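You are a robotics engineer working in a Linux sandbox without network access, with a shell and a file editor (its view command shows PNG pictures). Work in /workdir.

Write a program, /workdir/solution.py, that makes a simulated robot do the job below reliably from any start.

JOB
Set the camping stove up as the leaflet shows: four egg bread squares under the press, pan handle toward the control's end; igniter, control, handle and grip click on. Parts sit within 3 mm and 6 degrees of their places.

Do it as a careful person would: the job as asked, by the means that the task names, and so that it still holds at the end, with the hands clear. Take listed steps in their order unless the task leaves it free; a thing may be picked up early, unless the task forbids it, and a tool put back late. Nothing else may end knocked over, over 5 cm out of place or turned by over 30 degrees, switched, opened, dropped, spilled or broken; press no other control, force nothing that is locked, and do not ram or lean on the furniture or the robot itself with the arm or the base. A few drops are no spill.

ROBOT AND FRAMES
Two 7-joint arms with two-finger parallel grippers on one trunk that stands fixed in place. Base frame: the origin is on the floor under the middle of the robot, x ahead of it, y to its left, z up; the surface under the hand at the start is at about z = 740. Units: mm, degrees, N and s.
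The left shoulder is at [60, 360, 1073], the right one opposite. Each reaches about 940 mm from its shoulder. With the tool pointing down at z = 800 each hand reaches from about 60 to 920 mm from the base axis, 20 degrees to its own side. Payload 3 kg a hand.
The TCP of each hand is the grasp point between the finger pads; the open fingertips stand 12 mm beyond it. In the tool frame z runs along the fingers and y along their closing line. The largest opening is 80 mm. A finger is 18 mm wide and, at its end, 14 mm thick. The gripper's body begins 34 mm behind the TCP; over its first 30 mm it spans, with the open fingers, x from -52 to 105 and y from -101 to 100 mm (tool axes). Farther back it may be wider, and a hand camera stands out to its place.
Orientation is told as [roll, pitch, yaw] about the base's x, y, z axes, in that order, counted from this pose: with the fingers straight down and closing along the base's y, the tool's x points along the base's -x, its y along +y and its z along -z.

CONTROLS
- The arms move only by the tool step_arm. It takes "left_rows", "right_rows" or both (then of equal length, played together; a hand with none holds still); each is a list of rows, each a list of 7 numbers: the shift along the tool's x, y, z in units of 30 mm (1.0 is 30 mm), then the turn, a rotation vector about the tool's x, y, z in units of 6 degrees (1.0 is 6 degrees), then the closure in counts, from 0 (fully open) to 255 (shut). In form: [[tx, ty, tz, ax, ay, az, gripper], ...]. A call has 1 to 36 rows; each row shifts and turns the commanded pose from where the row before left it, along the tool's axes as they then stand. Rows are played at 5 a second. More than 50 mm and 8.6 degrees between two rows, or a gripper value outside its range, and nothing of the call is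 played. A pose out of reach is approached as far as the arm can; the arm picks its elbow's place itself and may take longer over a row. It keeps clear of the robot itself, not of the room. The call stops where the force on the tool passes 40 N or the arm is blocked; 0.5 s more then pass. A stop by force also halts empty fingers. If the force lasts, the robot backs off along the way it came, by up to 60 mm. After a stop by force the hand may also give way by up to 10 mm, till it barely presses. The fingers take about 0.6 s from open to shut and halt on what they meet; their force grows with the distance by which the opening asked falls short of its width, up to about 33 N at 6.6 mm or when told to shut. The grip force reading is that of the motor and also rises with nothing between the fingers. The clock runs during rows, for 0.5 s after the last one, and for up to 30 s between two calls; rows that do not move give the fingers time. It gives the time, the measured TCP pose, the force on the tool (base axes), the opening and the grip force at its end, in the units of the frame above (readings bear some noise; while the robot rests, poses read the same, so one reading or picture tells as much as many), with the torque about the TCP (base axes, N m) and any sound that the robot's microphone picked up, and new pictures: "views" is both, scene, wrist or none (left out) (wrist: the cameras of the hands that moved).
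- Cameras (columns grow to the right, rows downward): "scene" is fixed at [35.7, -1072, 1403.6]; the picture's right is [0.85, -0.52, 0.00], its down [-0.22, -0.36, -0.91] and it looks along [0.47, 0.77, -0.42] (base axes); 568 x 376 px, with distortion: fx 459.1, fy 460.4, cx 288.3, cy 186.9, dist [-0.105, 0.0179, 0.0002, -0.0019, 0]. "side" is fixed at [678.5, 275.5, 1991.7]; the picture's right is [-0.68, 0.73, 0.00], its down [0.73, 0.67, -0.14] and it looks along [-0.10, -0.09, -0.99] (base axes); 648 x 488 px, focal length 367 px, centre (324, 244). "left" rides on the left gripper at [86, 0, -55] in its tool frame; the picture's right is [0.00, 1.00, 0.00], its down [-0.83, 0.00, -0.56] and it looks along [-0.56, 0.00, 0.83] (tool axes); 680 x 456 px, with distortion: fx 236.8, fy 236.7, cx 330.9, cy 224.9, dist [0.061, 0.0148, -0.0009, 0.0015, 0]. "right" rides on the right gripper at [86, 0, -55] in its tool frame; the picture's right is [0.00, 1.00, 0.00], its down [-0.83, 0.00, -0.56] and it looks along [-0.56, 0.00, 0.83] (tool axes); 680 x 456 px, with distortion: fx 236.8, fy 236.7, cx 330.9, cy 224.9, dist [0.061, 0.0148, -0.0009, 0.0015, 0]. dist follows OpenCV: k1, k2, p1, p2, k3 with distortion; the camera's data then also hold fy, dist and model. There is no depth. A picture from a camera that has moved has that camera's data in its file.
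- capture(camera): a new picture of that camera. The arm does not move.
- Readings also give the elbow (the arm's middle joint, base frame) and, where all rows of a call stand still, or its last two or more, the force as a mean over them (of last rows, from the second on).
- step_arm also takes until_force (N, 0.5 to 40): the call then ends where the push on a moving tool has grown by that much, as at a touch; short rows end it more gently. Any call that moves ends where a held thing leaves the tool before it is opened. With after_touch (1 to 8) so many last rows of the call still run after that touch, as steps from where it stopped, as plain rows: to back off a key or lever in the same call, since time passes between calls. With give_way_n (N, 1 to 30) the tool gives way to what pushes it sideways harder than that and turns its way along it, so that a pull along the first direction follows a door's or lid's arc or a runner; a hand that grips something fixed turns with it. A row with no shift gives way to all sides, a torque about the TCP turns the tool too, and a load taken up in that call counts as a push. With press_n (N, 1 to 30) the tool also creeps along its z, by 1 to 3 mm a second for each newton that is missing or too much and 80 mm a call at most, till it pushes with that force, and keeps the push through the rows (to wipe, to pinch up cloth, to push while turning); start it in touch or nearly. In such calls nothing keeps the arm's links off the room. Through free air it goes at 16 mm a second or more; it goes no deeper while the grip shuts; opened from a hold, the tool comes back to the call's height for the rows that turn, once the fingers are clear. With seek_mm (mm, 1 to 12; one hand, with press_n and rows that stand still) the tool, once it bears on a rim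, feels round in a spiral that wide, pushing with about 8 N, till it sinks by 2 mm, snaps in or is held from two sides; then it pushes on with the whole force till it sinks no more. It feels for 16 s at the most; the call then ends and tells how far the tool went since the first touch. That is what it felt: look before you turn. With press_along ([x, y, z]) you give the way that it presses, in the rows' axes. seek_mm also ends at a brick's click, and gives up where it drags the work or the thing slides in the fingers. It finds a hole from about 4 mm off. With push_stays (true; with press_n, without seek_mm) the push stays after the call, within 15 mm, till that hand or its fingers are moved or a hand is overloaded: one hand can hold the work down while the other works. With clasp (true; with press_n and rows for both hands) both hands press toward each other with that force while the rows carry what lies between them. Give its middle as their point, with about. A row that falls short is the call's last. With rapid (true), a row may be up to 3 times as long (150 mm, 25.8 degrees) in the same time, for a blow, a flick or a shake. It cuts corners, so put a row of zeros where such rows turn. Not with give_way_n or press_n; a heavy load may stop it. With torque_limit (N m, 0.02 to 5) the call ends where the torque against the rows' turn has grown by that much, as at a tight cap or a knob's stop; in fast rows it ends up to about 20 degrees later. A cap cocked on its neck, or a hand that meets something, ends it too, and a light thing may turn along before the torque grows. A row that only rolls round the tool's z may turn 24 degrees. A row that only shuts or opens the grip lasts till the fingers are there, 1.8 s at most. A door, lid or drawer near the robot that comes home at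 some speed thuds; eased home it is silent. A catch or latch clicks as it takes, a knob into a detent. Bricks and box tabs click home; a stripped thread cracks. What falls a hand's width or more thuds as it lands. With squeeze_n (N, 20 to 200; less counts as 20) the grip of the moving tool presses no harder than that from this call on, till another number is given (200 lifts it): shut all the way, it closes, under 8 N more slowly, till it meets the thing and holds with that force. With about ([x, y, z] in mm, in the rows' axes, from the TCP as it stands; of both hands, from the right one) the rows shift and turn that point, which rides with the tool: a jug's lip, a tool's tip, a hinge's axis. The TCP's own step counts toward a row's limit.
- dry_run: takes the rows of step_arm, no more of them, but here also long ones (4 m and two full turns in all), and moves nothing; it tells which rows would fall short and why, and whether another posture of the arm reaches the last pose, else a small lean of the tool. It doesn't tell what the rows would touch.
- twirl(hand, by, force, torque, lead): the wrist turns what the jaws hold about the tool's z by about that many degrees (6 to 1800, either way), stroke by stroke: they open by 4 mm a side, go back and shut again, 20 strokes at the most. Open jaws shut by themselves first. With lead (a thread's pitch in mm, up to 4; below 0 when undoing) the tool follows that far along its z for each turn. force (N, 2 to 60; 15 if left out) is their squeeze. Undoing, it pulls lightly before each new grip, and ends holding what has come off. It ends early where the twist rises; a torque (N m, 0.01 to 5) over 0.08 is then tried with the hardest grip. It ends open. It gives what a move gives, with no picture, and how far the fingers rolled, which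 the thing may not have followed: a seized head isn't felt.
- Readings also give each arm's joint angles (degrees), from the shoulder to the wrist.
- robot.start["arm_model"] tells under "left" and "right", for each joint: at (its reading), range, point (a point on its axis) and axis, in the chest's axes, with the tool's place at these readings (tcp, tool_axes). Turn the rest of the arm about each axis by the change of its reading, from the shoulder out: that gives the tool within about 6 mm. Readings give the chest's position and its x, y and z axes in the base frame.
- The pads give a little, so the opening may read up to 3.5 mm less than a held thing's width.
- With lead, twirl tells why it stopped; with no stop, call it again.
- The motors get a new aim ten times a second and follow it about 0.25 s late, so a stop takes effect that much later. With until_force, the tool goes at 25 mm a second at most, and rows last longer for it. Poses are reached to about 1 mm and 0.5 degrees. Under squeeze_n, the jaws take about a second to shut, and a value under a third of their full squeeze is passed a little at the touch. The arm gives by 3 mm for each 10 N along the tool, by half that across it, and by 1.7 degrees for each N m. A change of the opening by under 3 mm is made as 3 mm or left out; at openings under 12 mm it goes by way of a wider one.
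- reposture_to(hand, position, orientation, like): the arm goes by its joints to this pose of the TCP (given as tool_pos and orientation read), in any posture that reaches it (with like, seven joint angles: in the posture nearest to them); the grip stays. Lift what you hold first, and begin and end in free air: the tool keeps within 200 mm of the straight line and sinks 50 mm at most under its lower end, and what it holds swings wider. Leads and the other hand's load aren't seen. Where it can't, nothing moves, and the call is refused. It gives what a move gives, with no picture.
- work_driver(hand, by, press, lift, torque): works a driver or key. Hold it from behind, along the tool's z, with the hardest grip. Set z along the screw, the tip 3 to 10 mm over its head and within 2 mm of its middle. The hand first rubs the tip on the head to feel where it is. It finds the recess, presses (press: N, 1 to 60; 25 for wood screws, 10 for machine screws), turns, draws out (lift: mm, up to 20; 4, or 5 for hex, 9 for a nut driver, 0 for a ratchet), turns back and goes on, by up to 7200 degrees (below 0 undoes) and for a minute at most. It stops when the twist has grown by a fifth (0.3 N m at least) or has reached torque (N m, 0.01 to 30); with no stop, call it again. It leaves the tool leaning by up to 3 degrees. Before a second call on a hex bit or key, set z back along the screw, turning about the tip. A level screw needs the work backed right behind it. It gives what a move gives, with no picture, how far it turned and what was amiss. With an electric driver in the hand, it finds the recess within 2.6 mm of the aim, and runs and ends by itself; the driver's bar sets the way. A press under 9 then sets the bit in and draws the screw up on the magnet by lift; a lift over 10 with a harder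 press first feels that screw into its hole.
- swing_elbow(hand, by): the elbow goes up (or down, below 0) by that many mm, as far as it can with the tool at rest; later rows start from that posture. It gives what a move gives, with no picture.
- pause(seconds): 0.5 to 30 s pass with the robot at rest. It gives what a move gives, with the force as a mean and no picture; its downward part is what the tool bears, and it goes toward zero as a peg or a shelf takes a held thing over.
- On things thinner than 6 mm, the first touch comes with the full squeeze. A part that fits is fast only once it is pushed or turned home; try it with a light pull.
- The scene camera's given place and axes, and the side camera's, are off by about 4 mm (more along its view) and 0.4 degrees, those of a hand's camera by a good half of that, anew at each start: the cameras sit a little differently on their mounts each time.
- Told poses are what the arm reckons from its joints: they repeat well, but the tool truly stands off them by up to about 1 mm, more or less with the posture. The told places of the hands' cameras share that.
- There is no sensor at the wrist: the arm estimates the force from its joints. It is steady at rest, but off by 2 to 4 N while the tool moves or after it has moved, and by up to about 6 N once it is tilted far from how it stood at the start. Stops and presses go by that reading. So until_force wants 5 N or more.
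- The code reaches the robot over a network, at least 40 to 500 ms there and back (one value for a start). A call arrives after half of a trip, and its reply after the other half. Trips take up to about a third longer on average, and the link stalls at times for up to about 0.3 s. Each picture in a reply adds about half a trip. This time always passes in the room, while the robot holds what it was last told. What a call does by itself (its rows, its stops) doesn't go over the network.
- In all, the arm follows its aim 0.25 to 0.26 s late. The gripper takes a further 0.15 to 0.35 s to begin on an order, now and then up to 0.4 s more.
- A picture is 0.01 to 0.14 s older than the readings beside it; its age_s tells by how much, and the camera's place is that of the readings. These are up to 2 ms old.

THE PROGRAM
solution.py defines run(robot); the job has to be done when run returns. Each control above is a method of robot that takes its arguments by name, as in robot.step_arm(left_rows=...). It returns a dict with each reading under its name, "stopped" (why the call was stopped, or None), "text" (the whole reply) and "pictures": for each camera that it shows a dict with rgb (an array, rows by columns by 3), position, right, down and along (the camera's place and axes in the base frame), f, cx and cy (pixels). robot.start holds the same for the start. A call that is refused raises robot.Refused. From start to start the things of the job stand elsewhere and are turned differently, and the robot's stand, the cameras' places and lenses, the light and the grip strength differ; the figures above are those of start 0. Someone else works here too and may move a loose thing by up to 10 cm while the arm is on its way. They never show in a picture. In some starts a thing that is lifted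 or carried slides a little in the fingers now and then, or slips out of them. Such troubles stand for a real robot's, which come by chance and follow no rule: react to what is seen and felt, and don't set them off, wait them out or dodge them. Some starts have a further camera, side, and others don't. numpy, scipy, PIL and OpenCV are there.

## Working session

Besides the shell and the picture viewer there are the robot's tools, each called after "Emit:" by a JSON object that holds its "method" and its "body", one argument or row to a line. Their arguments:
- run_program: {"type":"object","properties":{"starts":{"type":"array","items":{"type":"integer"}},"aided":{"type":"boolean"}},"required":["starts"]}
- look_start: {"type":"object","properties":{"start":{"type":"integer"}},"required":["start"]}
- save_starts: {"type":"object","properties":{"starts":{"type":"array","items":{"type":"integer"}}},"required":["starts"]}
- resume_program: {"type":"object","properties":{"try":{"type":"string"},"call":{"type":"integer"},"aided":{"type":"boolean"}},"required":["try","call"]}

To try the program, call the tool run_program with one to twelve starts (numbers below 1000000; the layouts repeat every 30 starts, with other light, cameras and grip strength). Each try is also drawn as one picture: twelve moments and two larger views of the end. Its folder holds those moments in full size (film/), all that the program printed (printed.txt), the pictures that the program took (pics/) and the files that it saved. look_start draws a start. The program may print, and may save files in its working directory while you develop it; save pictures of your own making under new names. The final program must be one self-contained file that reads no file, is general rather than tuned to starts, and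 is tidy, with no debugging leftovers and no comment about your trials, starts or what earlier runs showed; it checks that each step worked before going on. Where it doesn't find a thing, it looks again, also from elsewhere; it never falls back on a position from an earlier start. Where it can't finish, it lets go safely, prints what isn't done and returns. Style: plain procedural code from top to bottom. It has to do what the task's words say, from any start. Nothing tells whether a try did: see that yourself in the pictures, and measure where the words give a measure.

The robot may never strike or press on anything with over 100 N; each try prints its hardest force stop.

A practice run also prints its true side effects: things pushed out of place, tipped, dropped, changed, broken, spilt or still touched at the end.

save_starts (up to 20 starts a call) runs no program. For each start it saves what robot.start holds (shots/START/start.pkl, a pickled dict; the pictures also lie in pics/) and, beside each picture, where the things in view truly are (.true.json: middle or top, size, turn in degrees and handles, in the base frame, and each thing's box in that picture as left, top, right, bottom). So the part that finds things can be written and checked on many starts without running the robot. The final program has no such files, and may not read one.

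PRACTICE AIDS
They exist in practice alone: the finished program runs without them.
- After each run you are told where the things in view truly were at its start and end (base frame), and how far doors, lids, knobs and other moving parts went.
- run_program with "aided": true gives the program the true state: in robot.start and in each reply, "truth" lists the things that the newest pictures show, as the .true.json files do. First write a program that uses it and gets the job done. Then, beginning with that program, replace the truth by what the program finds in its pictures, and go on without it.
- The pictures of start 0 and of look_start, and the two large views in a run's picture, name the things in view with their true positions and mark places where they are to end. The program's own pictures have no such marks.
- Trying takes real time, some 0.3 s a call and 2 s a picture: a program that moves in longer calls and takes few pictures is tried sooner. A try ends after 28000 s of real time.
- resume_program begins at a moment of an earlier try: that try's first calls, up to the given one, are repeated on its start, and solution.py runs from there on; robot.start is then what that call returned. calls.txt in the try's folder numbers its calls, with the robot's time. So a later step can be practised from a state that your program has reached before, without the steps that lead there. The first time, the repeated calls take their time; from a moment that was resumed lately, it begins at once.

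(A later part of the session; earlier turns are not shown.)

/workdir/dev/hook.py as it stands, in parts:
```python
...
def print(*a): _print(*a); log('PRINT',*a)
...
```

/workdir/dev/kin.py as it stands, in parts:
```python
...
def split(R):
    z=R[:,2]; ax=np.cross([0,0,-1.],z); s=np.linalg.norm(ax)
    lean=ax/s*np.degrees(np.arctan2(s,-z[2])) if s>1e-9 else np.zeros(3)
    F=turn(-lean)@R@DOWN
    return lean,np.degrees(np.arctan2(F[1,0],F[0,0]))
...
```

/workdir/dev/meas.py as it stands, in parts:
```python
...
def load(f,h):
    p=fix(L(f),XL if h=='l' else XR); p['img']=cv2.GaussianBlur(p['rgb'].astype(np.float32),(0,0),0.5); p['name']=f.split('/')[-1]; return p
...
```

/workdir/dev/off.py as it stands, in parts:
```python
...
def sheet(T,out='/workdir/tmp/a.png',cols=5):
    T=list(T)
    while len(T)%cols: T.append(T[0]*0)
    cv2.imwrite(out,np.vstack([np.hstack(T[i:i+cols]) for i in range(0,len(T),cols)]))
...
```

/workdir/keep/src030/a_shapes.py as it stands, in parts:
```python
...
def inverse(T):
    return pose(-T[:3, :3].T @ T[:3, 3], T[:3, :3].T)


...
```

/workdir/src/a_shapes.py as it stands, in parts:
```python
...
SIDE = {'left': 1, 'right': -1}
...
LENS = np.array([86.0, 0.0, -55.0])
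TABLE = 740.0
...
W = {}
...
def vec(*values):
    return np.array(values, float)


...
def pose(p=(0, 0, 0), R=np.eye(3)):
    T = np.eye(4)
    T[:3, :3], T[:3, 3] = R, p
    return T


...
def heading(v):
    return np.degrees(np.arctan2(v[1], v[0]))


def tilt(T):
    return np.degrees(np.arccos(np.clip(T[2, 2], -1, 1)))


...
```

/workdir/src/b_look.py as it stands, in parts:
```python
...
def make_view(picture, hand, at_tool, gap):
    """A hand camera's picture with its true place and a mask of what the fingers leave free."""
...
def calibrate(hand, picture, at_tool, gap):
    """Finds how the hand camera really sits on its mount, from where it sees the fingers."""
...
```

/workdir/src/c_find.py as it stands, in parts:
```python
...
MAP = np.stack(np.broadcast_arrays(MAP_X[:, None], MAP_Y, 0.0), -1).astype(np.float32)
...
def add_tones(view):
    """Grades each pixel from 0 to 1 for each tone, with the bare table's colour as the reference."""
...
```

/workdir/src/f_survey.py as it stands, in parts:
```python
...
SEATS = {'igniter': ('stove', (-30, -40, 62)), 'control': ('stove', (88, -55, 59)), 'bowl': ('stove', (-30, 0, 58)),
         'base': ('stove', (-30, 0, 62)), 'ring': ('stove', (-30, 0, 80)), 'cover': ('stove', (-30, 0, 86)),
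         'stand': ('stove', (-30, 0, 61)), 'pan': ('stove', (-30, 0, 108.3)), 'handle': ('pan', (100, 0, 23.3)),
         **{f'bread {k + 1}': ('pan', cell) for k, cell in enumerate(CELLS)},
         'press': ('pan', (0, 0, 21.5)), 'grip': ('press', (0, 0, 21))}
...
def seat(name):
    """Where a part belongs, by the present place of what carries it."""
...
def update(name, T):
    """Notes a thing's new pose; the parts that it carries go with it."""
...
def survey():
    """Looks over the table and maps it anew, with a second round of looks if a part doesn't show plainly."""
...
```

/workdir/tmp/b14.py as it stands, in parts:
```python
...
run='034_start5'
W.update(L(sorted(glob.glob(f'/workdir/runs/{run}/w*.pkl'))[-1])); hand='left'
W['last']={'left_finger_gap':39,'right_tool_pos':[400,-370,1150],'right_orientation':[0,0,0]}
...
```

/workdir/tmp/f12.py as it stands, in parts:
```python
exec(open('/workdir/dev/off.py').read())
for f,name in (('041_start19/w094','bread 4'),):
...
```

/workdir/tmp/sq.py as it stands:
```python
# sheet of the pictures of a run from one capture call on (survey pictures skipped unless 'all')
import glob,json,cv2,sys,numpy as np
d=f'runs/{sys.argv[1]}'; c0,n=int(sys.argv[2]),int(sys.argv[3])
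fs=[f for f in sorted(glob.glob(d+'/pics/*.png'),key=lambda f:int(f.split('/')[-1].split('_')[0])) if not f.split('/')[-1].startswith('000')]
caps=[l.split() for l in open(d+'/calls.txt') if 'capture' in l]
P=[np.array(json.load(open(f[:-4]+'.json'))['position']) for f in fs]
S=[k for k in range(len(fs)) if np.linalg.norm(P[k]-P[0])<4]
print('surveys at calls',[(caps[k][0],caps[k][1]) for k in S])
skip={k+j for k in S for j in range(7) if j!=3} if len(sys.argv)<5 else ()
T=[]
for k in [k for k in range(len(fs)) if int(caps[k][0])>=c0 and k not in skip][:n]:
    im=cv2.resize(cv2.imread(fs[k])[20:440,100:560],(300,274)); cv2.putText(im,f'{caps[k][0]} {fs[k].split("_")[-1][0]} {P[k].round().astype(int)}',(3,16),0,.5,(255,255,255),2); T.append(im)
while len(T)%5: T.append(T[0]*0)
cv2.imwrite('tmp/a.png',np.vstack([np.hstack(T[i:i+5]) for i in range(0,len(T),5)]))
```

View /workdir/tmp/a.png

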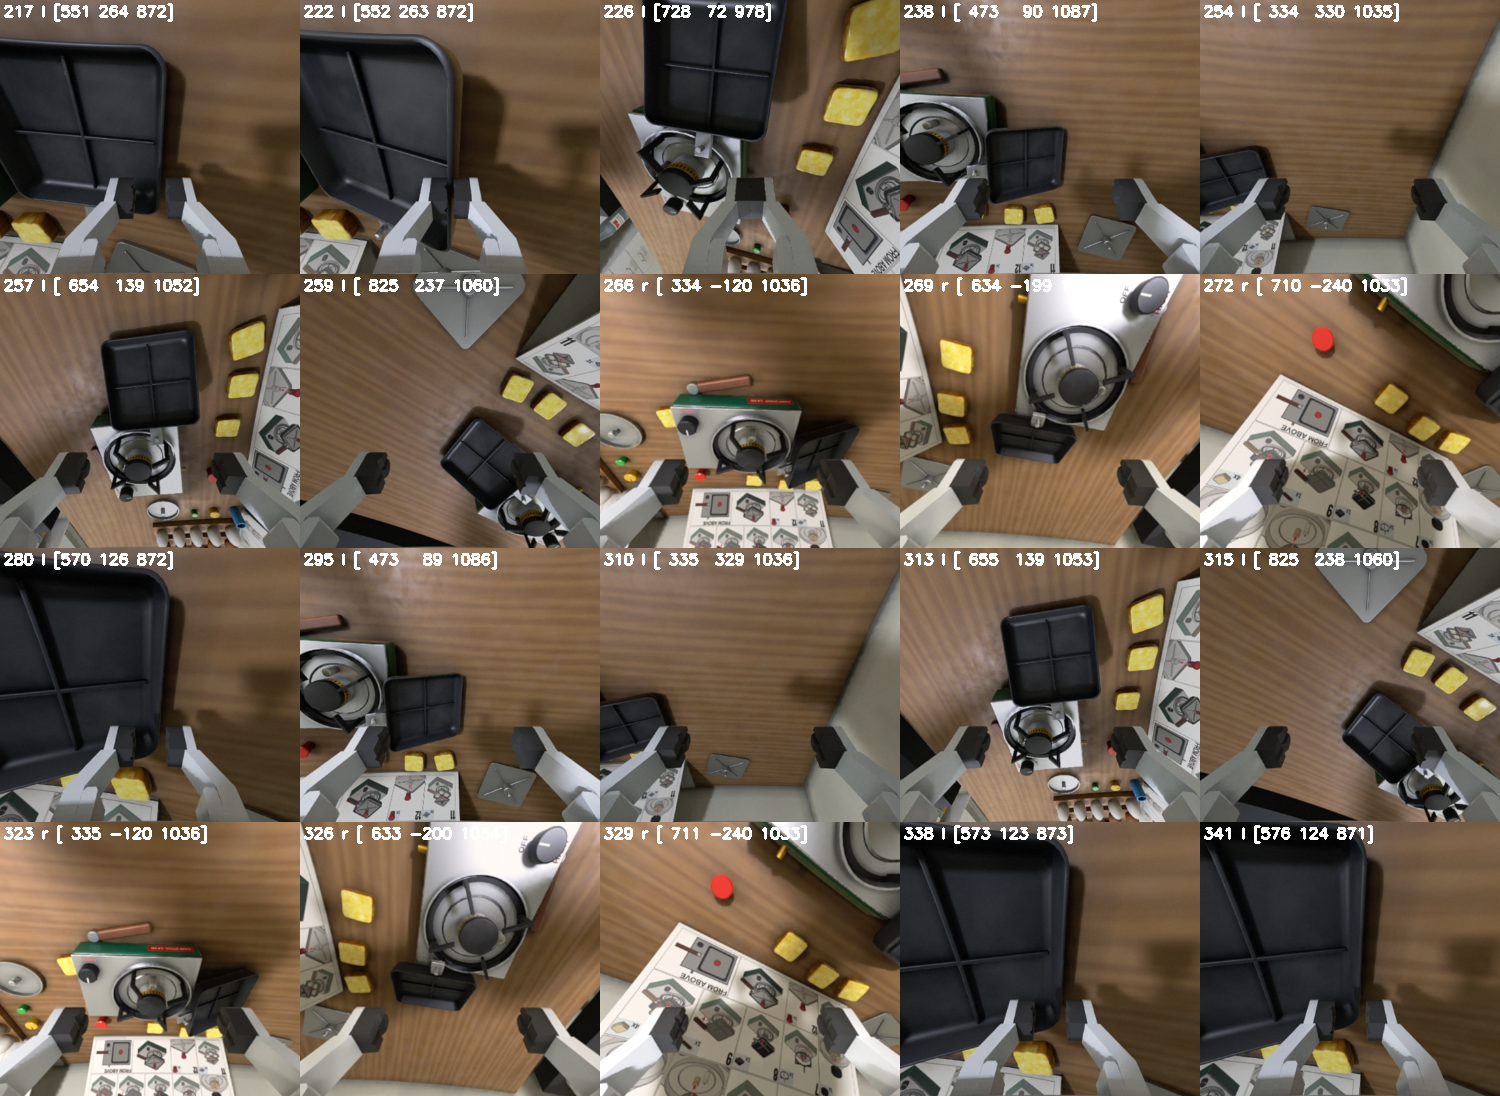

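```bash
cd /workdir && sed -n 124,216p src/f_survey.py
```

```text
def look_round(outlooks):
    views = []
    for hand, places in outlooks.items():
        get_ready(hand, 80)
        for x, y, z, yaw, pitch in places:
            travel(hand, pose((x, y, z), attitude(yaw, pitch)))
            views.append(look(hand))
            add_tones(views[-1])
    return views


def floors(part):
    """The levels on which a loose part may lie, each with the map cells that it covers."""
    near = (MAP[..., 0] > 300) & (MAP[..., 1] > W['things'].get('stove', np.eye(4))[1, 3] - 470)
    yield TABLE, open_table(W['walls'], besides('handle') if 'handle' in W['fitted'] else W['things'].items()) & near
    if W['fitted'] and part == next(name for name in SEATS if name not in W['fitted']):
        yield seat(part)[2, 3], np.linalg.norm(MAP[..., :2] - seat(part)[:2, 3], axis=-1) < 12
    vacant = open_table(0 * W['walls'], [thing for thing in W['things'].items() if kind(thing[0]) == part])
    for name, level in (('pan', 3.6), ('press', 5.3), ('stove', 57.8)):
        if name in W['fitted'] and not (name == 'stove' and part in PALE):
            yield W['things'][name][2, 3] + level, vacant & (relief(name, W['things'][name]) > 0)


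def find_parts(views, sure=True):
    """Finds the stove and all loose parts in the views, and returns the names of those that it misses."""
    things = W['things']
    for part in SHAPES:
        names = [name for name in ('stove', *SEATS) if kind(name) == part and name not in things]
        for floor, allowed in floors(part) if names else ():
            for T in locate(part, views, allowed, list(things.items()), len(names), floor, sure) if names else ():
                things[names.pop(0)] = way_up(part, oriented(part, T, views), views)
    return [name for name in ('stove', *SEATS) if name not in things]


def search_plate(name, views):
    """Seeks a grey part on the stove's grey plate, by its edges alone."""
    stove, others = W['things']['stove'], besides(name)
    attitudes = [np.eye(4)] + [flat(0, 0, 0, yaw) @ LYING[name] for yaw in (0, 45, 90, 135) if name in LYING]
    best, best_support = None, 0.19
    for x, y, A in itertools.product(np.linspace(-93, 93, 8), np.linspace(-60, 60, 6), attitudes):
        guess = stove @ flat(x, y, 62.3 if np.hypot(x + 30, y) < 49 else 57.8) @ A
        span = (14, 14, 0, 0, 0, 0.3 * tilt(A))
        T, support = fit(name, guess, best_views(views, guess, 7), span, others=others, tries=300)
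        body = carry(T, hull(name))
        clashes = (inside(thing, carry(inverse(at), body), -1).any() for thing, at in others)
        if support > best_support and not any(clashes):
            best, best_support = T, support
    if best is not None:
        W['things'][name] = way_up(name, oriented(name, best, views), views)


def follow_stove(views):
    """Measures the stove with the parts that it bears, and seeks it nearby if it has been moved."""
    T = W['things']['stove']
    nearby = np.linalg.norm(MAP[..., :2] - T[:2, 3], axis=-1) < 150
    shifts = sorted(itertools.product(range(-100, 101, 25), range(-100, 101, 25), [0]), key=np.linalg.norm)
    for guess in [T] + locate('stove', views, nearby, []) + [moved(T, shift) for shift in shifts]:
        borne = [(name, guess @ inverse(T) @ at) for name, at in besides('stove')]
        seen, support = fit('stove', guess, best_views(views, guess), (13, 13, 0, 0, 0, 10), others=borne)
        if support > 0.5:
            return update('stove', seen)
    raise RuntimeError('the stove is no longer where it was')


def survey():
    """Looks over the table and maps it anew, with a second round of looks if a part doesn't show plainly."""
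    views = look_round(OUTLOOKS)
    if 'walls' not in W:
        W['room'] = W['walls'] = map_walls(views)
    W['things'] = {name: T for name, T in W['things'].items() if name in W['fitted']}
    if 'stove' in W['fitted']:
        follow_stove(views)
    if find_parts(views):
        W['room'] = np.maximum(W['walls'], map_clutter(views, W['walls'], W['things'].items()))
        views += look_round(SECOND_OUTLOOKS)
        for name in find_parts(views):
            if name in PALE and 'stove' in W['things']:
                search_plate(name, views)
        find_parts(views, sure=False)
    W['room'] = np.maximum(W['walls'], map_clutter(views, W['walls'], W['things'].items()))
    if 'stove' in W['things'] and not W['fitted']:
        W['fitted'].append('stove')


def begin(robot):
    start = robot.start
    W.clear()
    W.update(robot=robot, last=start, lens={}, closure=dict.fromkeys(SIDE, 0), clicked=False, load=None, unsure=True,
             things={}, fitted=[], fallen={'igniter'}, trying=[], failed=[],
             room=np.full(MAP.shape[:2], TABLE, np.float32))
    W['shoulder'] = {hand: np.add(start['chest position'], start['arm_model'][hand]['point'][0]) for hand in SIDE}
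    for hand in SIDE:
        calibrate(hand, start['pictures'][hand], tool(hand), opening(hand))
```

```bash
cd /workdir
sed -n 1,135p src/c_find.py; sed -n 128,200p src/a_shapes.py; sed -n 218,235p src/a_shapes.py
```

```text
# ---------------------------------------------------------------- finding the parts on the table

CELL = 2.5
MAP_X, MAP_Y = np.arange(150, 1150, CELL), np.arange(-800, 800, CELL)
MAP = np.stack(np.broadcast_arrays(MAP_X[:, None], MAP_Y, 0.0), -1).astype(np.float32)
LEAFLET_LEAN = 0.65


def cell_of(points):
    i = np.clip((points[..., 0] - MAP_X[0]) / CELL + 0.5, 0, len(MAP_X) - 1).astype(int)
    j = np.clip((points[..., 1] - MAP_Y[0]) / CELL + 0.5, 0, len(MAP_Y) - 1).astype(int)
    return i, j


def brush(size):
    n = 2 * round(size / CELL) + 1
    return cv2.getStructuringElement(cv2.MORPH_ELLIPSE, (n, n))


def ramp(value, start, end):
    return np.clip((value - start) / (end - start), 0, 1)


def add_tones(view):
    """Grades each pixel from 0 to 1 for each tone, with the bare table's colour as the reference."""
    log = np.log(cv2.GaussianBlur(view['rgb'].astype(np.float32), (0, 0), 1.0) + 6)
    colour = np.dstack([log[..., 0] - log[..., 1], log[..., 1] - log[..., 2], log.mean(2)])
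    table = (MAP[::6, ::6] + TABLE * UP).reshape(-1, 3)
    table = table[in_sight(view, table) & (np.linalg.norm(table - view['at'][:3, 3], axis=1) < 520)]
    seen = sample(colour, project(view, table)[None])[0]
    warm = seen[(seen[:, 0] > 0.13) & (seen[:, 0] < 0.5)]
    red, yellow, light = np.moveaxis(colour - np.median(warm if len(warm) > 20 else seen, 0), -1, 0)
    not_green = ramp(red, -0.5, -0.38)
    view['tones'] = dict(
        grey=ramp(red, -0.1, -0.18) * ramp(yellow, 0.05, -0.08) * ramp(light, -0.6, -0.1) * not_green,
        dark=ramp(red, -0.03, -0.14) * ramp(yellow, 0.2, 0) * ramp(light, 0.25, -0.25) * not_green,
        yellow=ramp(red, -0.04, -0.11) * ramp(yellow, 0.05, 0.2) * not_green,
        brass=ramp(yellow, 0.3, 0.5) * ramp(red, -0.14, -0.07) * ramp(red, 0.35, 0.2),
        red=ramp(red, 0.35, 0.6),
        brown=ramp(red - 0.3 * yellow, 0.05, 0.12) * ramp(red, 0.5, 0.3),
        wood=ramp(abs(red - 0.3 * yellow), 0.12, 0.08) * ramp(abs(yellow), 0.42, 0.32) * ramp(red, -0.17, -0.12))
    view['planes'] = {}


def plane(view, z):
    """The pixel of each map cell at height z, and how much this view counts there."""
    z = round(z / 4) * 4
    if z not in view['planes']:
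        points = MAP[::2, ::2] + z * UP
        pixels = cv2.resize(project(view, points).astype(np.float32), MAP.shape[1::-1])
        reach = np.linalg.norm(MAP + z * UP - view['at'][:3, 3], axis=-1)
        view['planes'][z] = pixels, (sample(view['free'], pixels) * (300 / reach) ** 6).astype(np.float32)
    return view['planes'][z]


def tone_map(views, tone, z):
    total, weights = 0, 0.002
    for view in views:
        pixels, weight = plane(view, z)
        total, weights = total + sample(view['tones'][tone], pixels) * weight, weights + weight
    return total / weights


def relief(name, T):
    """The part's top surface as a height map over the table."""
    top = np.zeros(MAP.shape[:2], np.float32)
    for s in SHAPES[kind(name)]:
        if tilt(T) > 10:
            rim = carry(T, np.vstack([loop(s, z, 0, 3)[0] for z in (s['z0'], s['z1'])]))
            patch = cv2.fillConvexPoly(0 * top, cv2.convexHull(np.int32(np.transpose(cell_of(rim)[::-1]))), 1)
            top = np.maximum(top, patch * rim[:, 2].max())
            continue
        (i0, i1), (j0, j1) = cell_of(T[:3, 3] + radius(name) * vec(-1.1, 1.1)[:, None])
        d = beyond(s, carry(inverse(T @ s['at']), MAP[i0:i1, j0:j1] + T[2, 3] * UP))
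        top[i0:i1, j0:j1] = np.maximum(top[i0:i1, j0:j1], ((d < 0.5) & (d > -s['wall'] - 0.5)) * (T[2, 3] + s['z1']))
    return top


def tone_kernels(name, yaw):
    """For each tone and height of the part, a kernel: that tone on the part, and not round it."""
    n = int((radius(name) + 12) / CELL)
    grid = np.stack(np.broadcast_arrays(np.arange(-n, n + 1)[:, None], np.arange(-n, n + 1), 0), -1) * CELL
    shape = [block(12, 7, 1, 0, 8, tone='grey')] if name == 'igniter' else SHAPES[name]
    areas, near = {}, np.full(grid.shape[:2], np.inf)
    for s in shape:
        d = beyond(s, carry(inverse(flat(0, 0, 0, yaw) @ s['at']), grid))
        d = np.maximum(d, -s['wall'] - d)
        near = np.minimum(near, d)
        if s['tone']:
            areas[s['tone'], s['z1']] = areas.get((s['tone'], s['z1']), False) | (d < 0)
    around = (near > 4) & (near < 12)
    share = {key: area.sum() ** 0.25 for key, area in areas.items()}
    return {key: (area / area.sum() - around / around.sum()) * share[key] / sum(share.values())
            for key, area in areas.items()}


def candidates(name, views, allowed, floor, number):
    """The places where the part's tones fit best, as (score, pose)."""
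    period = 180 if name == 'igniter' else PERIOD[name]
    yaws = np.arange(0, max(period, 1), 6 if radius(name) > 60 else 15)
    maps, best, best_yaw = {}, np.zeros(allowed.shape, np.float32), np.zeros(allowed.shape)
    for yaw in yaws:
        score = 0
        for (tone, z), kernel in tone_kernels(name, yaw).items():
            if (tone, z) not in maps:
                maps[tone, z] = tone_map(views, tone, floor + z)
            score = score + cv2.filter2D(maps[tone, z], -1, kernel.astype(np.float32))
        best_yaw[score > best] = yaw
        best = np.maximum(best, score)
    best *= allowed
    found = []
    for _ in range(number):
        i, j = np.unravel_index(np.argmax(best), best.shape)
        if best[i, j] < 0.1:
            break
        found.append((best[i, j], flat(MAP_X[i], MAP_Y[j], floor, best_yaw[i, j])))
        cv2.circle(best, (int(j), int(i)), round(max(0.4 * radius(name), 14) / CELL), 0, -1)
    return found


def best_views(views, T, number=4):
    place = T[None, :3, 3] + 10 * UP
    worth = [(0.3 + in_sight(view, place)[0]) * (sample(view['frame'], project(view, place)[None])[0, 0] + 0.1)
             / np.linalg.norm(place - view['at'][:3, 3]) for view in views]
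    return [views[k] for k in np.argsort(worth)[::-1][:number]]


def locate(name, views, allowed, others, number=1, floor=TABLE, sure=True):
    """Up to number poses of a part in the views, the most convincing first; with sure, only plain ones."""
    results = []
    for score, T in candidates(name, views, allowed, floor, number + 3):
        guesses = [T @ flat(0, 0, 0, yaw) for yaw in ((0, 180) if name == 'stove' else (0,))]
        if name in LYING and name in W['fallen']:
            step = dict(igniter=180, handle=360).get(name, 40)
            guesses += [T @ flat(0, 0, 0, yaw) @ LYING[name] for yaw in range(0, 360, step)]
}

# After how many degrees a part looks the same again; 0 for a round one.
PERIOD = dict(stove=360, pan=360, bowl=0, press=90, stand=90, bread=90, grip=0, ring=0, cover=0,
              base=0, control=0, handle=360, igniter=0)

# How the parts rest that can lie on their side.
LYING = dict(igniter=pose((-12, 0, 7), turn([0, 90, 0])), grip=pose((-16, 0, 11.4), turn([0, 76, 0])),
             control=pose((-10, 0, 17), turn([0, 90, 0])), handle=pose((0, 7.5, 11.6), turn([90, 0, 0])))

# For the parts that a fall can turn over: circles (radius, height) at which an edge speaks for that (1)
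# or against it (-1), and the least evidence that counts.
TELLTALES = dict(control=([(3.2, 0, 1)], 0.28), base=([], 0.05), ring=([(17.3, 2, 1), (17.3, -1, -1)], 0),
                 cover=([(16, 0, 1)], 0.1), handle=([(3.6, 0, 1)], 0.2), grip=([(3.4, 0, 1)], 0.2))


def kind(name):
    return name.split()[0]


def beyond(s, q):
    """How far points in a prism's own axes lie outside its top outline."""
    dx, dy = np.abs(q[..., 0]) - s['a'] + s['r'], np.abs(q[..., 1]) - s['b'] + s['r']
    return np.hypot(np.maximum(dx, 0), np.maximum(dy, 0)) + np.minimum(np.maximum(dx, dy), 0) - s['r']


def inside(name, points, skin=0.0):
    """Which points in the part's frame lie within skin of its material."""
    hit = np.zeros(points.shape[:-1], bool)
    for s in SHAPES[kind(name)]:
        q = carry(inverse(s['at']), points)
        d = beyond(s, q) + s['flare'] * (s['z1'] - q[..., 2]) / (s['z1'] - s['z0'])
        top = s['z1'] - s['bead'] + skin
        hit |= (d < skin) & (d > -s['wall'] - skin) & (q[..., 2] > s['z0'] - skin) & (q[..., 2] < top)
    return hit


def loop(s, z, inset, step):
    """Points and tangents round a prism, inset from its top outline."""
    r = max(s['r'] - inset, 0.1)
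    a, b = s['a'] - s['r'], s['b'] - s['r']
    points, tangents = [], []
    for k, (u, v) in enumerate([(a, b), (b, a)] * 2):
        length = 2 * v + np.pi * r / 2
        n = max(round(length / step), 1)
        t = (np.arange(n) + 0.5) * length / n
        angle = np.maximum(t - 2 * v, 0) / r
        R = s['at'][:3, :3] @ spin(90 * k)
        points.append(np.c_[u + r * np.cos(angle), np.minimum(t - v, v) + r * np.sin(angle), 0 * t + z] @ R.T)
        tangents.append(np.c_[-np.sin(angle), np.cos(angle), 0 * t] @ R.T)
    return np.vstack(points) + s['at'][:3, 3], np.vstack(tangents)


def radius(name):
    return max(np.linalg.norm(s['at'][:2, 3]) + np.hypot(s['a'] - s['r'], s['b'] - s['r']) + s['r']
               for s in SHAPES[kind(name)])


def height(name):
    return max(s['z1'] for s in SHAPES[kind(name)])


def upturned(name):
    """How a part rests upside down."""
    return pose(height(name) * UP, turn([180, 0, 0]))


def lies(T):
    return 45 < tilt(T) < 135


def outline(name, eye, on_side):
    """Points and tangents on the part's edges, in its frame, as seen from eye."""
            z = np.arange(s['z0'] + 1.5, s['z1'] - 1, min(step, 2.5))
            for side in (-1, 1):
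                angle = heading(towards) + side * np.degrees(np.arccos(s['r'] / np.hypot(*towards[:2])))
                slant = UP + spin(angle) @ vec(s['flare'] / (s['z1'] - s['z0']), 0, 0)
                top = s['at'][:3, 3] + spin(angle) @ vec(s['r'], 0, s['z1'])
                lines.append((top + (z - s['z1'])[:, None] * slant, np.tile(slant, (len(z), 1))))
    return np.vstack([p for p, _ in lines]), np.vstack([t for _, t in lines])


def hull(name, step=4.0):
    """Points all over the part's outside, in its frame."""
    points = []
    for s in SHAPES[kind(name)]:
        for f in np.linspace(0, 1, int((s['z1'] - s['z0']) / step) + 2):
            points.append(loop(s, s['z1'] + f * (s['z0'] - s['z1']), f * s['flare'], step)[0])
    return np.vstack(points)
```

```bash
cd /workdir && cat > tmp/rb.py <<'E'
# rebuild the world of an unaided run at the survey that begins with capture call c
exec(open('/workdir/dev/off.py').read())
MOUNT=pose(LENS,np.c_[[0,1,0],[-.82646,0,-.563],[-.563,0,.82646]])
def pic(f):
    j=json.load(open(f[:-4]+'.json')); j['rgb']=cv2.imread(f)[:,:,::-1].copy(); j.setdefault('fy',j['f'])
    return j,pose(j['position'],np.c_[j['right'],j['down'],j['along']])@inverse(MOUNT)
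def rebuild(run):
    global FS,CAPS
    d=f'/workdir/runs/{run}'; W['lens']={}
    FS=[f for f in sorted(glob.glob(d+'/pics/*.png'),key=lambda f:int(f.split('/')[-1].split('_')[0])) if not f.split('/')[-1].startswith('000')]
    CAPS=[int(l.split()[0]) for l in open(d+'/calls.txt') if 'capture' in l]
    for h in SIDE:
        j,T=pic(next(f for f in FS if f.endswith(h+'.png'))); calibrate(h,j,T,79.9)
    W.update(things={},fitted=[],load=None,shoulder={h:vec(60,360*SIDE[h],1073) for h in SIDE},room=np.full(MAP.shape[:2],TABLE,np.float32))
def views_at(c,n=7,gap=79.9):
    out=[]
    for f in FS[CAPS.index(c):][:n]:
        j,T=pic(f); out.append(make_view(j,f.split('_')[-1][:-4],T,gap)); add_tones(out[-1])
    return out
def resurvey(c):
    global look_round
    queue=views_at(c,13); look_round=lambda o:[queue.pop(0) for _ in range(sum(map(len,o.values())))]
    survey()
def fitted_upto(last):
    for n in SEATS:
        W['things'][n]=seat(n); W['fitted'].append(n)
        if n==last: break
def show(): print('; '.join(f'{n} {T[:3,3].round()} y{heading(T[:3,0]):.0f} t{tilt(T):.0f}' for n,T in W['things'].items() if n not in W['fitted'][1:]))
E
cat > tmp/r1.py <<'E'
exec(open('tmp/rb.py').read())
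for run,c0,c,last,name in (('054_start65',5,502,'press','grip'),('054_start72',6,232,'stand','pan')):
    rebuild(run); W.pop('walls',None); resurvey(c0); fitted_upto(last); W['fallen'].add(name); resurvey(c); show()
    pickle.dump({k:W[k] for k in W},open(f'tmp/{run}.pkl','wb'))
E
time python3 tmp/r1.py
```

```text
stove [527.  65. 740.] y166 t0; grip [641. -34. 766.] y0 t180
stove [ 583. -149.  740.] y-92 t0; press [898. 246. 740.] y74 t0; bread 1 [808.  73. 740.] y10 t0; bread 2 [811.  -7. 740.] y-4 t0; bread 3 [ 790. -108.  740.] y-5 t0; bread 4 [ 550. -295.  740.] y7 t0; grip [ 758. -266.  740.] y0 t0; handle [ 478. -235.  740.] y100 t0; pan [647.  45. 740.] y-93 t0
real	1m13.748s
user	1m13.279s
sys	0m1.499s
```

```bash
cd /workdir; ls; wc -l src/*.py; cat src/e_plan.py
```

```text
dev
keep
pics
runs
shots
show_truth.py
solution.py
src
start0
tmp
  235 src/a_shapes.py
  209 src/b_look.py
  221 src/c_find.py
  280 src/d_arm.py
  302 src/e_plan.py
  216 src/f_survey.py
  215 src/g_job.py
  335 src/h_main.py
 2013 total
# ---------------------------------------------------------------- choosing grips

# The jaws' opening on each part. The soft bread is held by a little less, the rest by force.
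WIDTH = dict(igniter=13, control=33, bowl=3, base=53, ring=55, cover=55, stand=5, pan=3, handle=22, bread=48.3,
             press=22, grip=33)
CLICKS = ('igniter', 'control', 'handle', 'grip')
PITCHES = (0, 5, 10, 15, 20, 30, 38, -10, -17, -28)
# The ways to hold a lying part: x and z of the point between the pads, yaw, opening and further pitches.
LYING_HOLDS = dict(igniter=[(2.8, 0, 0, 13, (42,)), (2.8, 0, 180, 13, ()), (0, 0, 90, 26, ()), (0, 0, 270, 26, ())],
                   control=[(5, 19, 0, 33, (45,)), (5, 19, 180, 33, ()), (0, 19, 90, 20, ()), (0, 19, 270, 20, ())],
                   handle=[(x, 16, yaw, 16.5, ()) for x in (65, 95) for yaw in (0, 180)],
                   grip=[(4, 17, 0, 33, (47,)), (4, 17, 180, 33, ()), (-3, 17, 90, 27, ()), (-3, 17, 270, 27, ())])
# The height at which the pads take a part that is upside down.
UPTURNED_HOLDS = dict(control=12, base=13, ring=11, cover=11, handle=11, grip=17)
OPEN_BY, LOOSE_BY = 17, 6
STAND_OFF = 90.0
DETOUR = 12.0


def pinch(x, y, z, yaw, pitch, roll, gap, floor=0.0):
    """The tool's pose with the pads' middle at the point, or as much higher as the open fingers need."""
    R = attitude(yaw, pitch, roll)
    depth = np.abs(R[2]) @ [9, (gap + OPEN_BY) / 2 + 14.4, 9]
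    return pose(vec(x, y, max(z, floor + depth + 2)) - 3 * R[:, 2], R)


def holds(name):
    """The ways to hold an upright part: the point between the pads, yaw, roll, opening and a price.

    Those with a price of 5 or more serve only to fetch it.
    """
    gap = WIDTH[name]
    if name == 'bowl':
        return [(0, 78.5 * side, 13, 0, -9 * side, gap, 0) for side in (-1, 1)]
    if name == 'pan':
        return [(*(spin(yaw) @ vec(0, 78 * side, 17)), yaw, -9 * side, gap, 0)
                for yaw in (0, 90, 180, 270) for side in (-1, 1) if (spin(yaw) @ vec(0, side, 0))[0] < 0.5]
    if name == 'stand':
        return [(r, r, 42, yaw, 0, gap, r - 38.5 > 0) for r in (38, 45) for yaw in (45, 225)]
    if name == 'handle':
        return [(x, 0, 11, yaw, roll, gap, 5 * (x > 0) + abs(roll) / 2) for yaw in (0, 180)
                for x in (0, 35, 65, 95) for roll in ((0, -12, 12) if x else (0,))]
    if name == 'bread':
        return ([(x, 0, 15.5, 0, roll, gap, abs(x) / 5 + abs(roll)) for x in (0, -11, 11) for roll in (0, -8, 8)]
                + [(0, 0, 15.5, yaw, 0, 61, 10) for yaw in (39, 45, 51)])
    z = dict(grip=19, ring=11, cover=14).get(name, 12)
    return [(0, 0, z, yaw, roll, gap, abs(roll)) for yaw in range(0, dict(control=360, press=90).get(name, 1), 15)
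            for roll in ((0, -9, 9) if name in ('base', 'control', 'grip') else (0,))]


def grips(name):
    """All grips of a part: the tool's pose in the part's frame as it takes it and as it then holds it."""
    found = []
    for (x, y, z, yaw, roll, gap, price), pitch in itertools.product(holds(name), PITCHES):
        hold = pinch(x, y, z, yaw, pitch, roll, gap, 9 if name == 'press' else 0)
        fits = price < 5 and abs(pitch) <= (20 if name in CLICKS + ('bread',) else 38)
        price += (pitch / 14) ** 2 * (1.5 if pitch < 0 else 1)
        found.append(dict(take=hold, hold=hold, gap=gap, fits=fits, price=price))
    # The closing jaws swing a lying part into line; a steep slant serves to stand it up.
    for (x, z, yaw, gap, steep), swing in itertools.product(LYING_HOLDS.get(name, ()), (0, -20, 20)):
        for pitch in (0, 15, 30, -15) + (() if swing else steep):
            take, hold = (inverse(LYING[name]) @ pinch(x, 0, z, yaw + s, pitch, 0, gap, -0.7) for s in (swing, 0))
            found.append(dict(take=take, hold=hold, gap=gap, fits=False,
                              price=(pitch / 25) ** 2 + abs(swing) / 2 + yaw % 180 / 10))
    return [grip for grip in found if not inside(name, carry(grip['take'], BODY), 4).any()]


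def upturned_grips(name):
    """The grips of a part that is upside down; the press's grip is then held by its stem."""
    found = []
    for (x, y, _, yaw, roll, gap, price), pitch in itertools.product(holds(name), PITCHES):
        gap = 23 if name == 'grip' else gap
        hold = inverse(upturned(name)) @ pinch(x, y, UPTURNED_HOLDS[name], yaw, pitch, roll, gap)
        found.append(dict(take=hold, hold=hold, gap=gap, fits=False, price=price + (pitch / 10) ** 2))
    return found


def variants(name, T):
    """The poses in which the part would look just as it does at T."""
    step = 360 if lies(T) or name == 'control' else PERIOD[name] or 15
    return np.array([T @ flat(0, 0, 0, yaw) for yaw in range(0, 360, step)])


def rate(name, T, tools, gaps, heights, open_by):
    """For each hand and each tool pose in the part's frame: the lowest cost at T, and the part's pose for it.

    Little room costs more, and so does a pose like those at which the hand has failed more than once.
    """
    turned = variants(name, T)
    costs = np.empty((len(SIDE), len(tools), len(turned)))
    for (side, hand), gap in itertools.product(enumerate(SIDE), np.unique(gaps)):
        poses = (turned[None] @ tools[gaps == gap, None]).reshape(-1, 4, 4)
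        joints, links, body, tips = rooms(hand, poses, heights, finger_points(gap, gap + open_by)).T
        free = (joints >= 0) & (links >= 0) & (body >= 5) & (tips >= 2.5) & (poses[:, 2, 2] < -0.6)
        far = free & (SIDE[hand] * poses[:, 1, 3] < -50)
        free[far] = arms_apart(hand, poses[far] + pose(110 * UP) - np.eye(4), parking(partner(hand))) > 25
        cost = (10 / np.clip(tips, 1, 7.5) + 30 / np.clip(body, 1, 20) + 20 / np.clip(joints + 3, 1, 40)
                + 6 / np.clip(links + 3, 1, 20) + np.maximum(-SIDE[hand] * poses[:, 1, 3] - 100, 0) / 50 - 3.6)
        setbacks = sum(np.linalg.norm((poses - at) * [1, 1, 1, 0.01], axis=(1, 2)) < 0.8
                       for by, at in W['failed'] if by == hand)
        cost += 4 * np.maximum(setbacks - 1, 0)
        costs[side, gaps == gap] = np.where(free, cost, np.inf).reshape(-1, len(turned))
    return costs.min(2), turned[costs.argmin(2)]


def layovers(name, things, heights, spots=3):
    """Poses in which a part can be set down in the open, to be taken anew."""
    free = np.uint8(heights[..., 0] <= TABLE)
    room = np.minimum(cv2.distanceTransform(free, cv2.DIST_L2, 5) * CELL, 150)
    room = room * ((MAP[..., 0] > 400) & (MAP[..., 0] < 740) & (np.abs(MAP[..., 1]) < 380))
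    room -= np.linalg.norm(MAP - vec(560, -100, 0), axis=-1) / 15
    middle = flat(-51.5 if name == 'handle' else 0, 0, 0)
    rests = [flat(0, 0, 0, yaw) @ middle for yaw in range(0, 360 if name == 'control' else max(PERIOD[name], 1), 30)]
    if lies(things.get(name, middle)):
        rests += [flat(0, 0, 0, yaw) @ LYING[name] for yaw in range(0, 360, 30)]
    places = []
    for _ in range(spots):
        i, j = np.unravel_index(np.argmax(room), room.shape)
        if room[i, j] > np.linalg.norm(carry(rests[-1], hull(name))[:, :2], axis=1).max():
            places += [flat(MAP_X[i], MAP_Y[j], TABLE) @ rest for rest in rests]
        cv2.circle(room, (int(j), int(i)), round(130 / CELL), 0, -1)
    if name in ('igniter', 'control'):
        places += [things['stove'] @ flat(x, y, 57.8) for x, y in ((85, 55), (45, -62), (-92, 60), (-92, -60))]
    return places


def fingertip(R, gap):
    """From the TCP, the lowest point of the shut fingers, or of the upper one if they are open."""
    upper = np.sign(R[2, 1] + 1e-9) * (gap / 2 + vec(0, 14.4))
    corners = np.array([(x, y, 12) for x in (-9, 9) for y in (upper if gap else (-14.4, 14.4))]) @ R.T
    return corners[corners[:, 2] < corners[:, 2].min() + 0.5].mean(0)


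def brace(hand, at_tool, heights):
    """How the other hand can hold the pan down while this one is at at_tool, and the room between the arms."""
    leans = [attitude(*lean) for lean in itertools.product(range(0, 360, 15), (0, 10, 20, 30, -10, -20), (0, -15, 15))]
    poses = seat('pan') @ np.array([pose(vec(-43, y, 3.6) - fingertip(R, 0), R)
                                    for R in leans for y in (-22, 22, -44, 44)])
    joints, links, body, tips = rooms(partner(hand), poses + pose(4 * UP) - np.eye(4), heights, finger_points(0, 0)).T
    room = np.min([arms_apart(partner(hand), poses, moved(at_tool, up * UP)) for up in (-50, 0, 50)], 0)
    room[(joints < 5) | (links < 0) | (body < 6) | (tips < 5)] = -np.inf
    best = np.argmax(np.minimum(room, 30) - 150 * poses[:, 2, 2])
    return poses[best], room[best]


def plan(name, things, goal, avoid=None):
    """The next move of a part: to goal if one grip serves, else to a layover. None if no grip reaches it.

    With avoid, a map of later obstacles, it goes to a layover from which it can be fetched then.
    A part that one hand can't set upright gets no target: it has to change hands first.
    """
    part = kind(name)
    upside_down = tilt(things[name]) > 135
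    options = upturned_grips(part) if upside_down else grips(part)
    taken, held, gaps, price, fits = (np.array([grip[key] for grip in options])
                                      for key in ('take', 'hold', 'gap', 'price', 'fits'))
    below = dict(cover='ring', bread='pan').get(part)
    heights = obstacles(things, [name, below if part == 'cover' and apart(things[name], goal) < 15 else None])
    take, sources = rate(part, things[name], taken, gaps, heights, OPEN_BY)
    take += price
    if not np.isfinite(take).any():
        return None
    if upside_down or (part == 'handle' and lies(things[name])):
        side, k = np.unravel_index(np.argmin(take), take.shape)
        return dict(options[k], hand=list(SIDE)[side], source=sources[side, k], target=None, final=False, cost=99)
    finish, goals = rate(part, goal, held, gaps, obstacles(things, [name, below]), LOOSE_BY)
    finish[:, ~fits] = np.inf
    for side, k in np.argwhere(np.isfinite(finish)) if part == 'handle' else ():
        room = brace(list(SIDE)[side], goals[side, k] @ held[k], heights)[1]
        finish[side, k] += 60 / min(room - 7, 20) - 3 if room > 8 else np.inf
    ends = [(finish, goals)] if avoid is None else []
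    if avoid is not None or (take + finish).min() > DETOUR:
        heights = heights if avoid is None else np.maximum(heights, avoid)
        stops = [rate(part, T, held, gaps, heights, OPEN_BY) for T in layovers(part, things, heights)]
        onward = finish
        for _ in range(2 if stops else 0):
            values = [DETOUR + (cost + price + onward).min() for cost, _ in stops]
            onward = np.minimum(finish, np.min([cost + value for (cost, _), value in zip(stops, values)], 0))
        ends += [(cost + values[k], turned) for k, (cost, turned) in enumerate(stops)]
    totals = np.array([take + cost for cost, _ in ends])
    if not np.isfinite(totals).any():
        return None
    end, side, k = np.unravel_index(np.argmin(totals), totals.shape)
    return dict(options[k], hand=list(SIDE)[side], source=sources[side, k], target=ends[end][1][side, k],
                final=ends[end][1] is goals, cost=totals.min())


def plan_meeting(load, options):
    """Where the load can pass to the other hand, which takes it with one of the grips and can set it down so."""
    giver, taker, name = load['hand'], partner(load['hand']), kind(load['name'])
    side, heights = list(SIDE).index(taker), obstacles(W['things'])
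    held, gaps, price = (np.array([grip[key] for grip in options]) for key in ('hold', 'gap', 'price'))
    stops = [rate(name, T, held, gaps, heights, OPEN_BY) for T in layovers(name, W['things'], heights, 6)]
    costs = np.array([cost[side] + price for cost, _ in stops] or [price + np.inf])
    at_giver = KDTree(np.vstack([BODY, finger_points(load['gap'], load['gap'] + OPEN_BY)]))
    meetings = np.array([pose((600, 0, 1050), turn([-SIDE[giver] * lean, 0, 0]) @ attitude(yaw))
                         for lean in (70, 80, 90, 100, 110) for yaw in range(0, 360, 10)])
    best = dict(merit=-np.inf)
    for rank, k in enumerate(np.argsort(costs.min(0))):
        at_taker = np.vstack([BODY, finger_points(gaps[k], gaps[k] + OPEN_BY)])
        for offset in load['held'] @ variants(name, np.eye(4)) @ held[k]:
            room = at_giver.query(carry(offset, at_taker))[0].min()
            margin = np.min([posture(hand, meetings @ M @ pose(-back * UP))[0] for back in (0, STAND_OFF)
                             for hand, M in ((giver, np.eye(4)), (taker, offset))], 0)
            merit = min(room, 12) + min(margin.max(), 8) - 8 * abs(offset[1, 1]) - costs[:, k].min()
            if room > 6 and margin.max() > 0 and merit > best['merit']:
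                best = dict(options[k], merit=merit, place=meetings[np.argmax(margin)], offset=offset,
                            target=stops[np.argmin(costs[:, k])][1][side, k])
        if 'place' in best and rank > 10:
            break
    return best if 'place' in best else None


def purchases(name, T, way):
    """Points at which a fingertip can draw a part along way, each with its merit.

    The farther behind the part's middle it bears, the less it can tip it. A lying part
    would roll from under it, and is better raked with the fingertip on the table.
    """
    top = relief(name, T)
    crest = top > top.max() - 2.5
    inner = cv2.erode(np.uint8(crest), brush(5)) > 0
    spots = np.dstack([MAP[..., :2], top])[inner if inner.any() else crest]
    middle = spots.mean(0)
    depth, aside = (spots - middle) @ -way, np.abs(np.cross(spots - middle, way)[:, 2])
    found = [(spots[np.argmin(np.abs(depth - np.quantile(depth, share)) + 0.3 * aside)], 16 * share)
             for share in (0.85, 0.7, 0.5, 0.3, 0.1)]
    if kind(name) == 'bread':
        found += [(spots[np.argmax(side * np.cross(spots, way)[:, 2] - 0.3 * abs(depth))], 0) for side in (-1, 1)]
    if lies(T):
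        rear = ((carry(T, hull(name)) - middle) @ -way).max()
        found += [(np.r_[(middle - (rear + gap) * way)[:2], TABLE + 2], 30 - gap / 2) for gap in (4, 8, 13, 19)]
    return found


def escapes(name, things):
    """The strokes along which a part can slide, each with its merit, in lists from the best to the last resort.

    One list leads toward the robot, the other to where a grip serves.
    """
    T, heights = things[name], obstacles(things, [name])
    beneath = obstacles(things, [name, 'handle']) if 'handle' in W['fitted'] else heights
    outside = carry(T, hull(name))
    middle, outside = outside.mean(0), outside[outside[:, 2] > TABLE + 4]
    options = grips(kind(name))
    taken, gaps, price = (np.array([grip[key] for grip in options]) for key in ('take', 'gap', 'price'))
    inward = (vec(450, 0.7 * middle[1], 0) - middle) * [1, 1, 0]
    nearer, clearer = [], []
    for bearing in (0, -25, 25, -60, 60, -90, 90, -120, 120, -150, 150, 180):
        shifts = np.arange(0, 91, 10)[:, None] * (spin(bearing) @ unit(inward))
        free = (clearance(beneath, outside + shifts[:, None], 4).min(1) >= 0) & (middle[0] + shifts[:, 0] > 360)
        shifts = shifts[np.cumprod(free) > 0]
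        if len(shifts) > 2:
            if abs(bearing) <= 60 and np.linalg.norm(inward) > 100:
                nearer.append((-abs(bearing) / 20, shifts))
            cost = (rate(kind(name), moved(T, shifts[-1]), taken, gaps, heights, OPEN_BY)[0] + price).min()
            clearer += [(-cost / 2, shifts)] if np.isfinite(cost) else []
    clearer = sorted(clearer, key=lambda escape: -escape[0])[:4]
    within_reach = np.isfinite(rate(kind(name), T, taken, gaps, obstacles({}), OPEN_BY)[0]).any()
    return [clearer, nearer] if within_reach else [nearer, clearer]


def best_stroke(name, things, shifts, hand, gap, leaning):
    """How a fingertip best draws a part through as many of the shifts as it can, with the wrist toward leaning."""
    T, heights, way = things[name], obstacles(things, [name]), unit(shifts[-1])
    axis = np.cross(UP, unit(leaning * [1, 1, 0]))
    leans = np.array([pose(-fingertip(R, gap), R) for angle in (0, 15, 20, 24, 28, 32, 36) for yaw in range(0, 360, 8)
                      for R in [turn(axis * angle) @ attitude(yaw)]])
    fingers, best = finger_points(gap, gap), dict(merit=-np.inf)
    for spot, worth in purchases(name, T, way):
        poses = leans + pose(spot) - np.eye(4)
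        poses = poses[posture(hand, poses)[0] >= 0]
        points = spread(poses, fingers)
        raking = spot[2] < TABLE + 4
        low = raking | (points[..., 2] < spot[2] - 2)
        poses = poses[~(inside(name, carry(inverse(T), points), 2) & low).any(1)]
        strokes = np.zeros(len(poses), int)
        for k, shift in enumerate(shifts):
            going = np.flatnonzero(strokes == k)
            joints, links, body, tips = rooms(hand, poses[going] + pose(shift) - np.eye(4), heights, fingers).T
            strokes[going[(joints >= 0) & (links >= 0) & (body >= 4) & (tips >= 2.5)]] += 1
        askew = np.abs(way @ poses[:, :3, :2]).min(1)
        merit = strokes + worth + 5 * poses[:, 2, 2] ** 2 - gap / 20 - 15 * raking * askew
        for k in np.flatnonzero(strokes > 2):
            if merit[k] > best['merit']:
                best = dict(merit=merit[k], hand=hand, gap=gap, start=poses[k], shift=shifts[strokes[k] - 1])
    return best


def plan_drag(name, things):
    """For a part that no grip reaches: how a fingertip can draw it to a better place. None if it can't."""
    place = things[name][:3, 3]
    for ways in escapes(name, things) if place[2] < TABLE + 35 else ():
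        for aslant in (None, 0, -60, 60):
            best = dict(merit=-np.inf)
            for hand, (merit, shifts), gap in itertools.product(SIDE, ways, (0, 20, 27, 32)):
                leaning = W['shoulder'][hand] - place if aslant is None else spin(aslant) @ shifts[-1]
                stroke = best_stroke(name, things, shifts, hand, gap, leaning)
                best = max(best, stroke | dict(merit=stroke['merit'] + merit), key=lambda either: either['merit'])
            if 'hand' in best:
                return best
    return None
```

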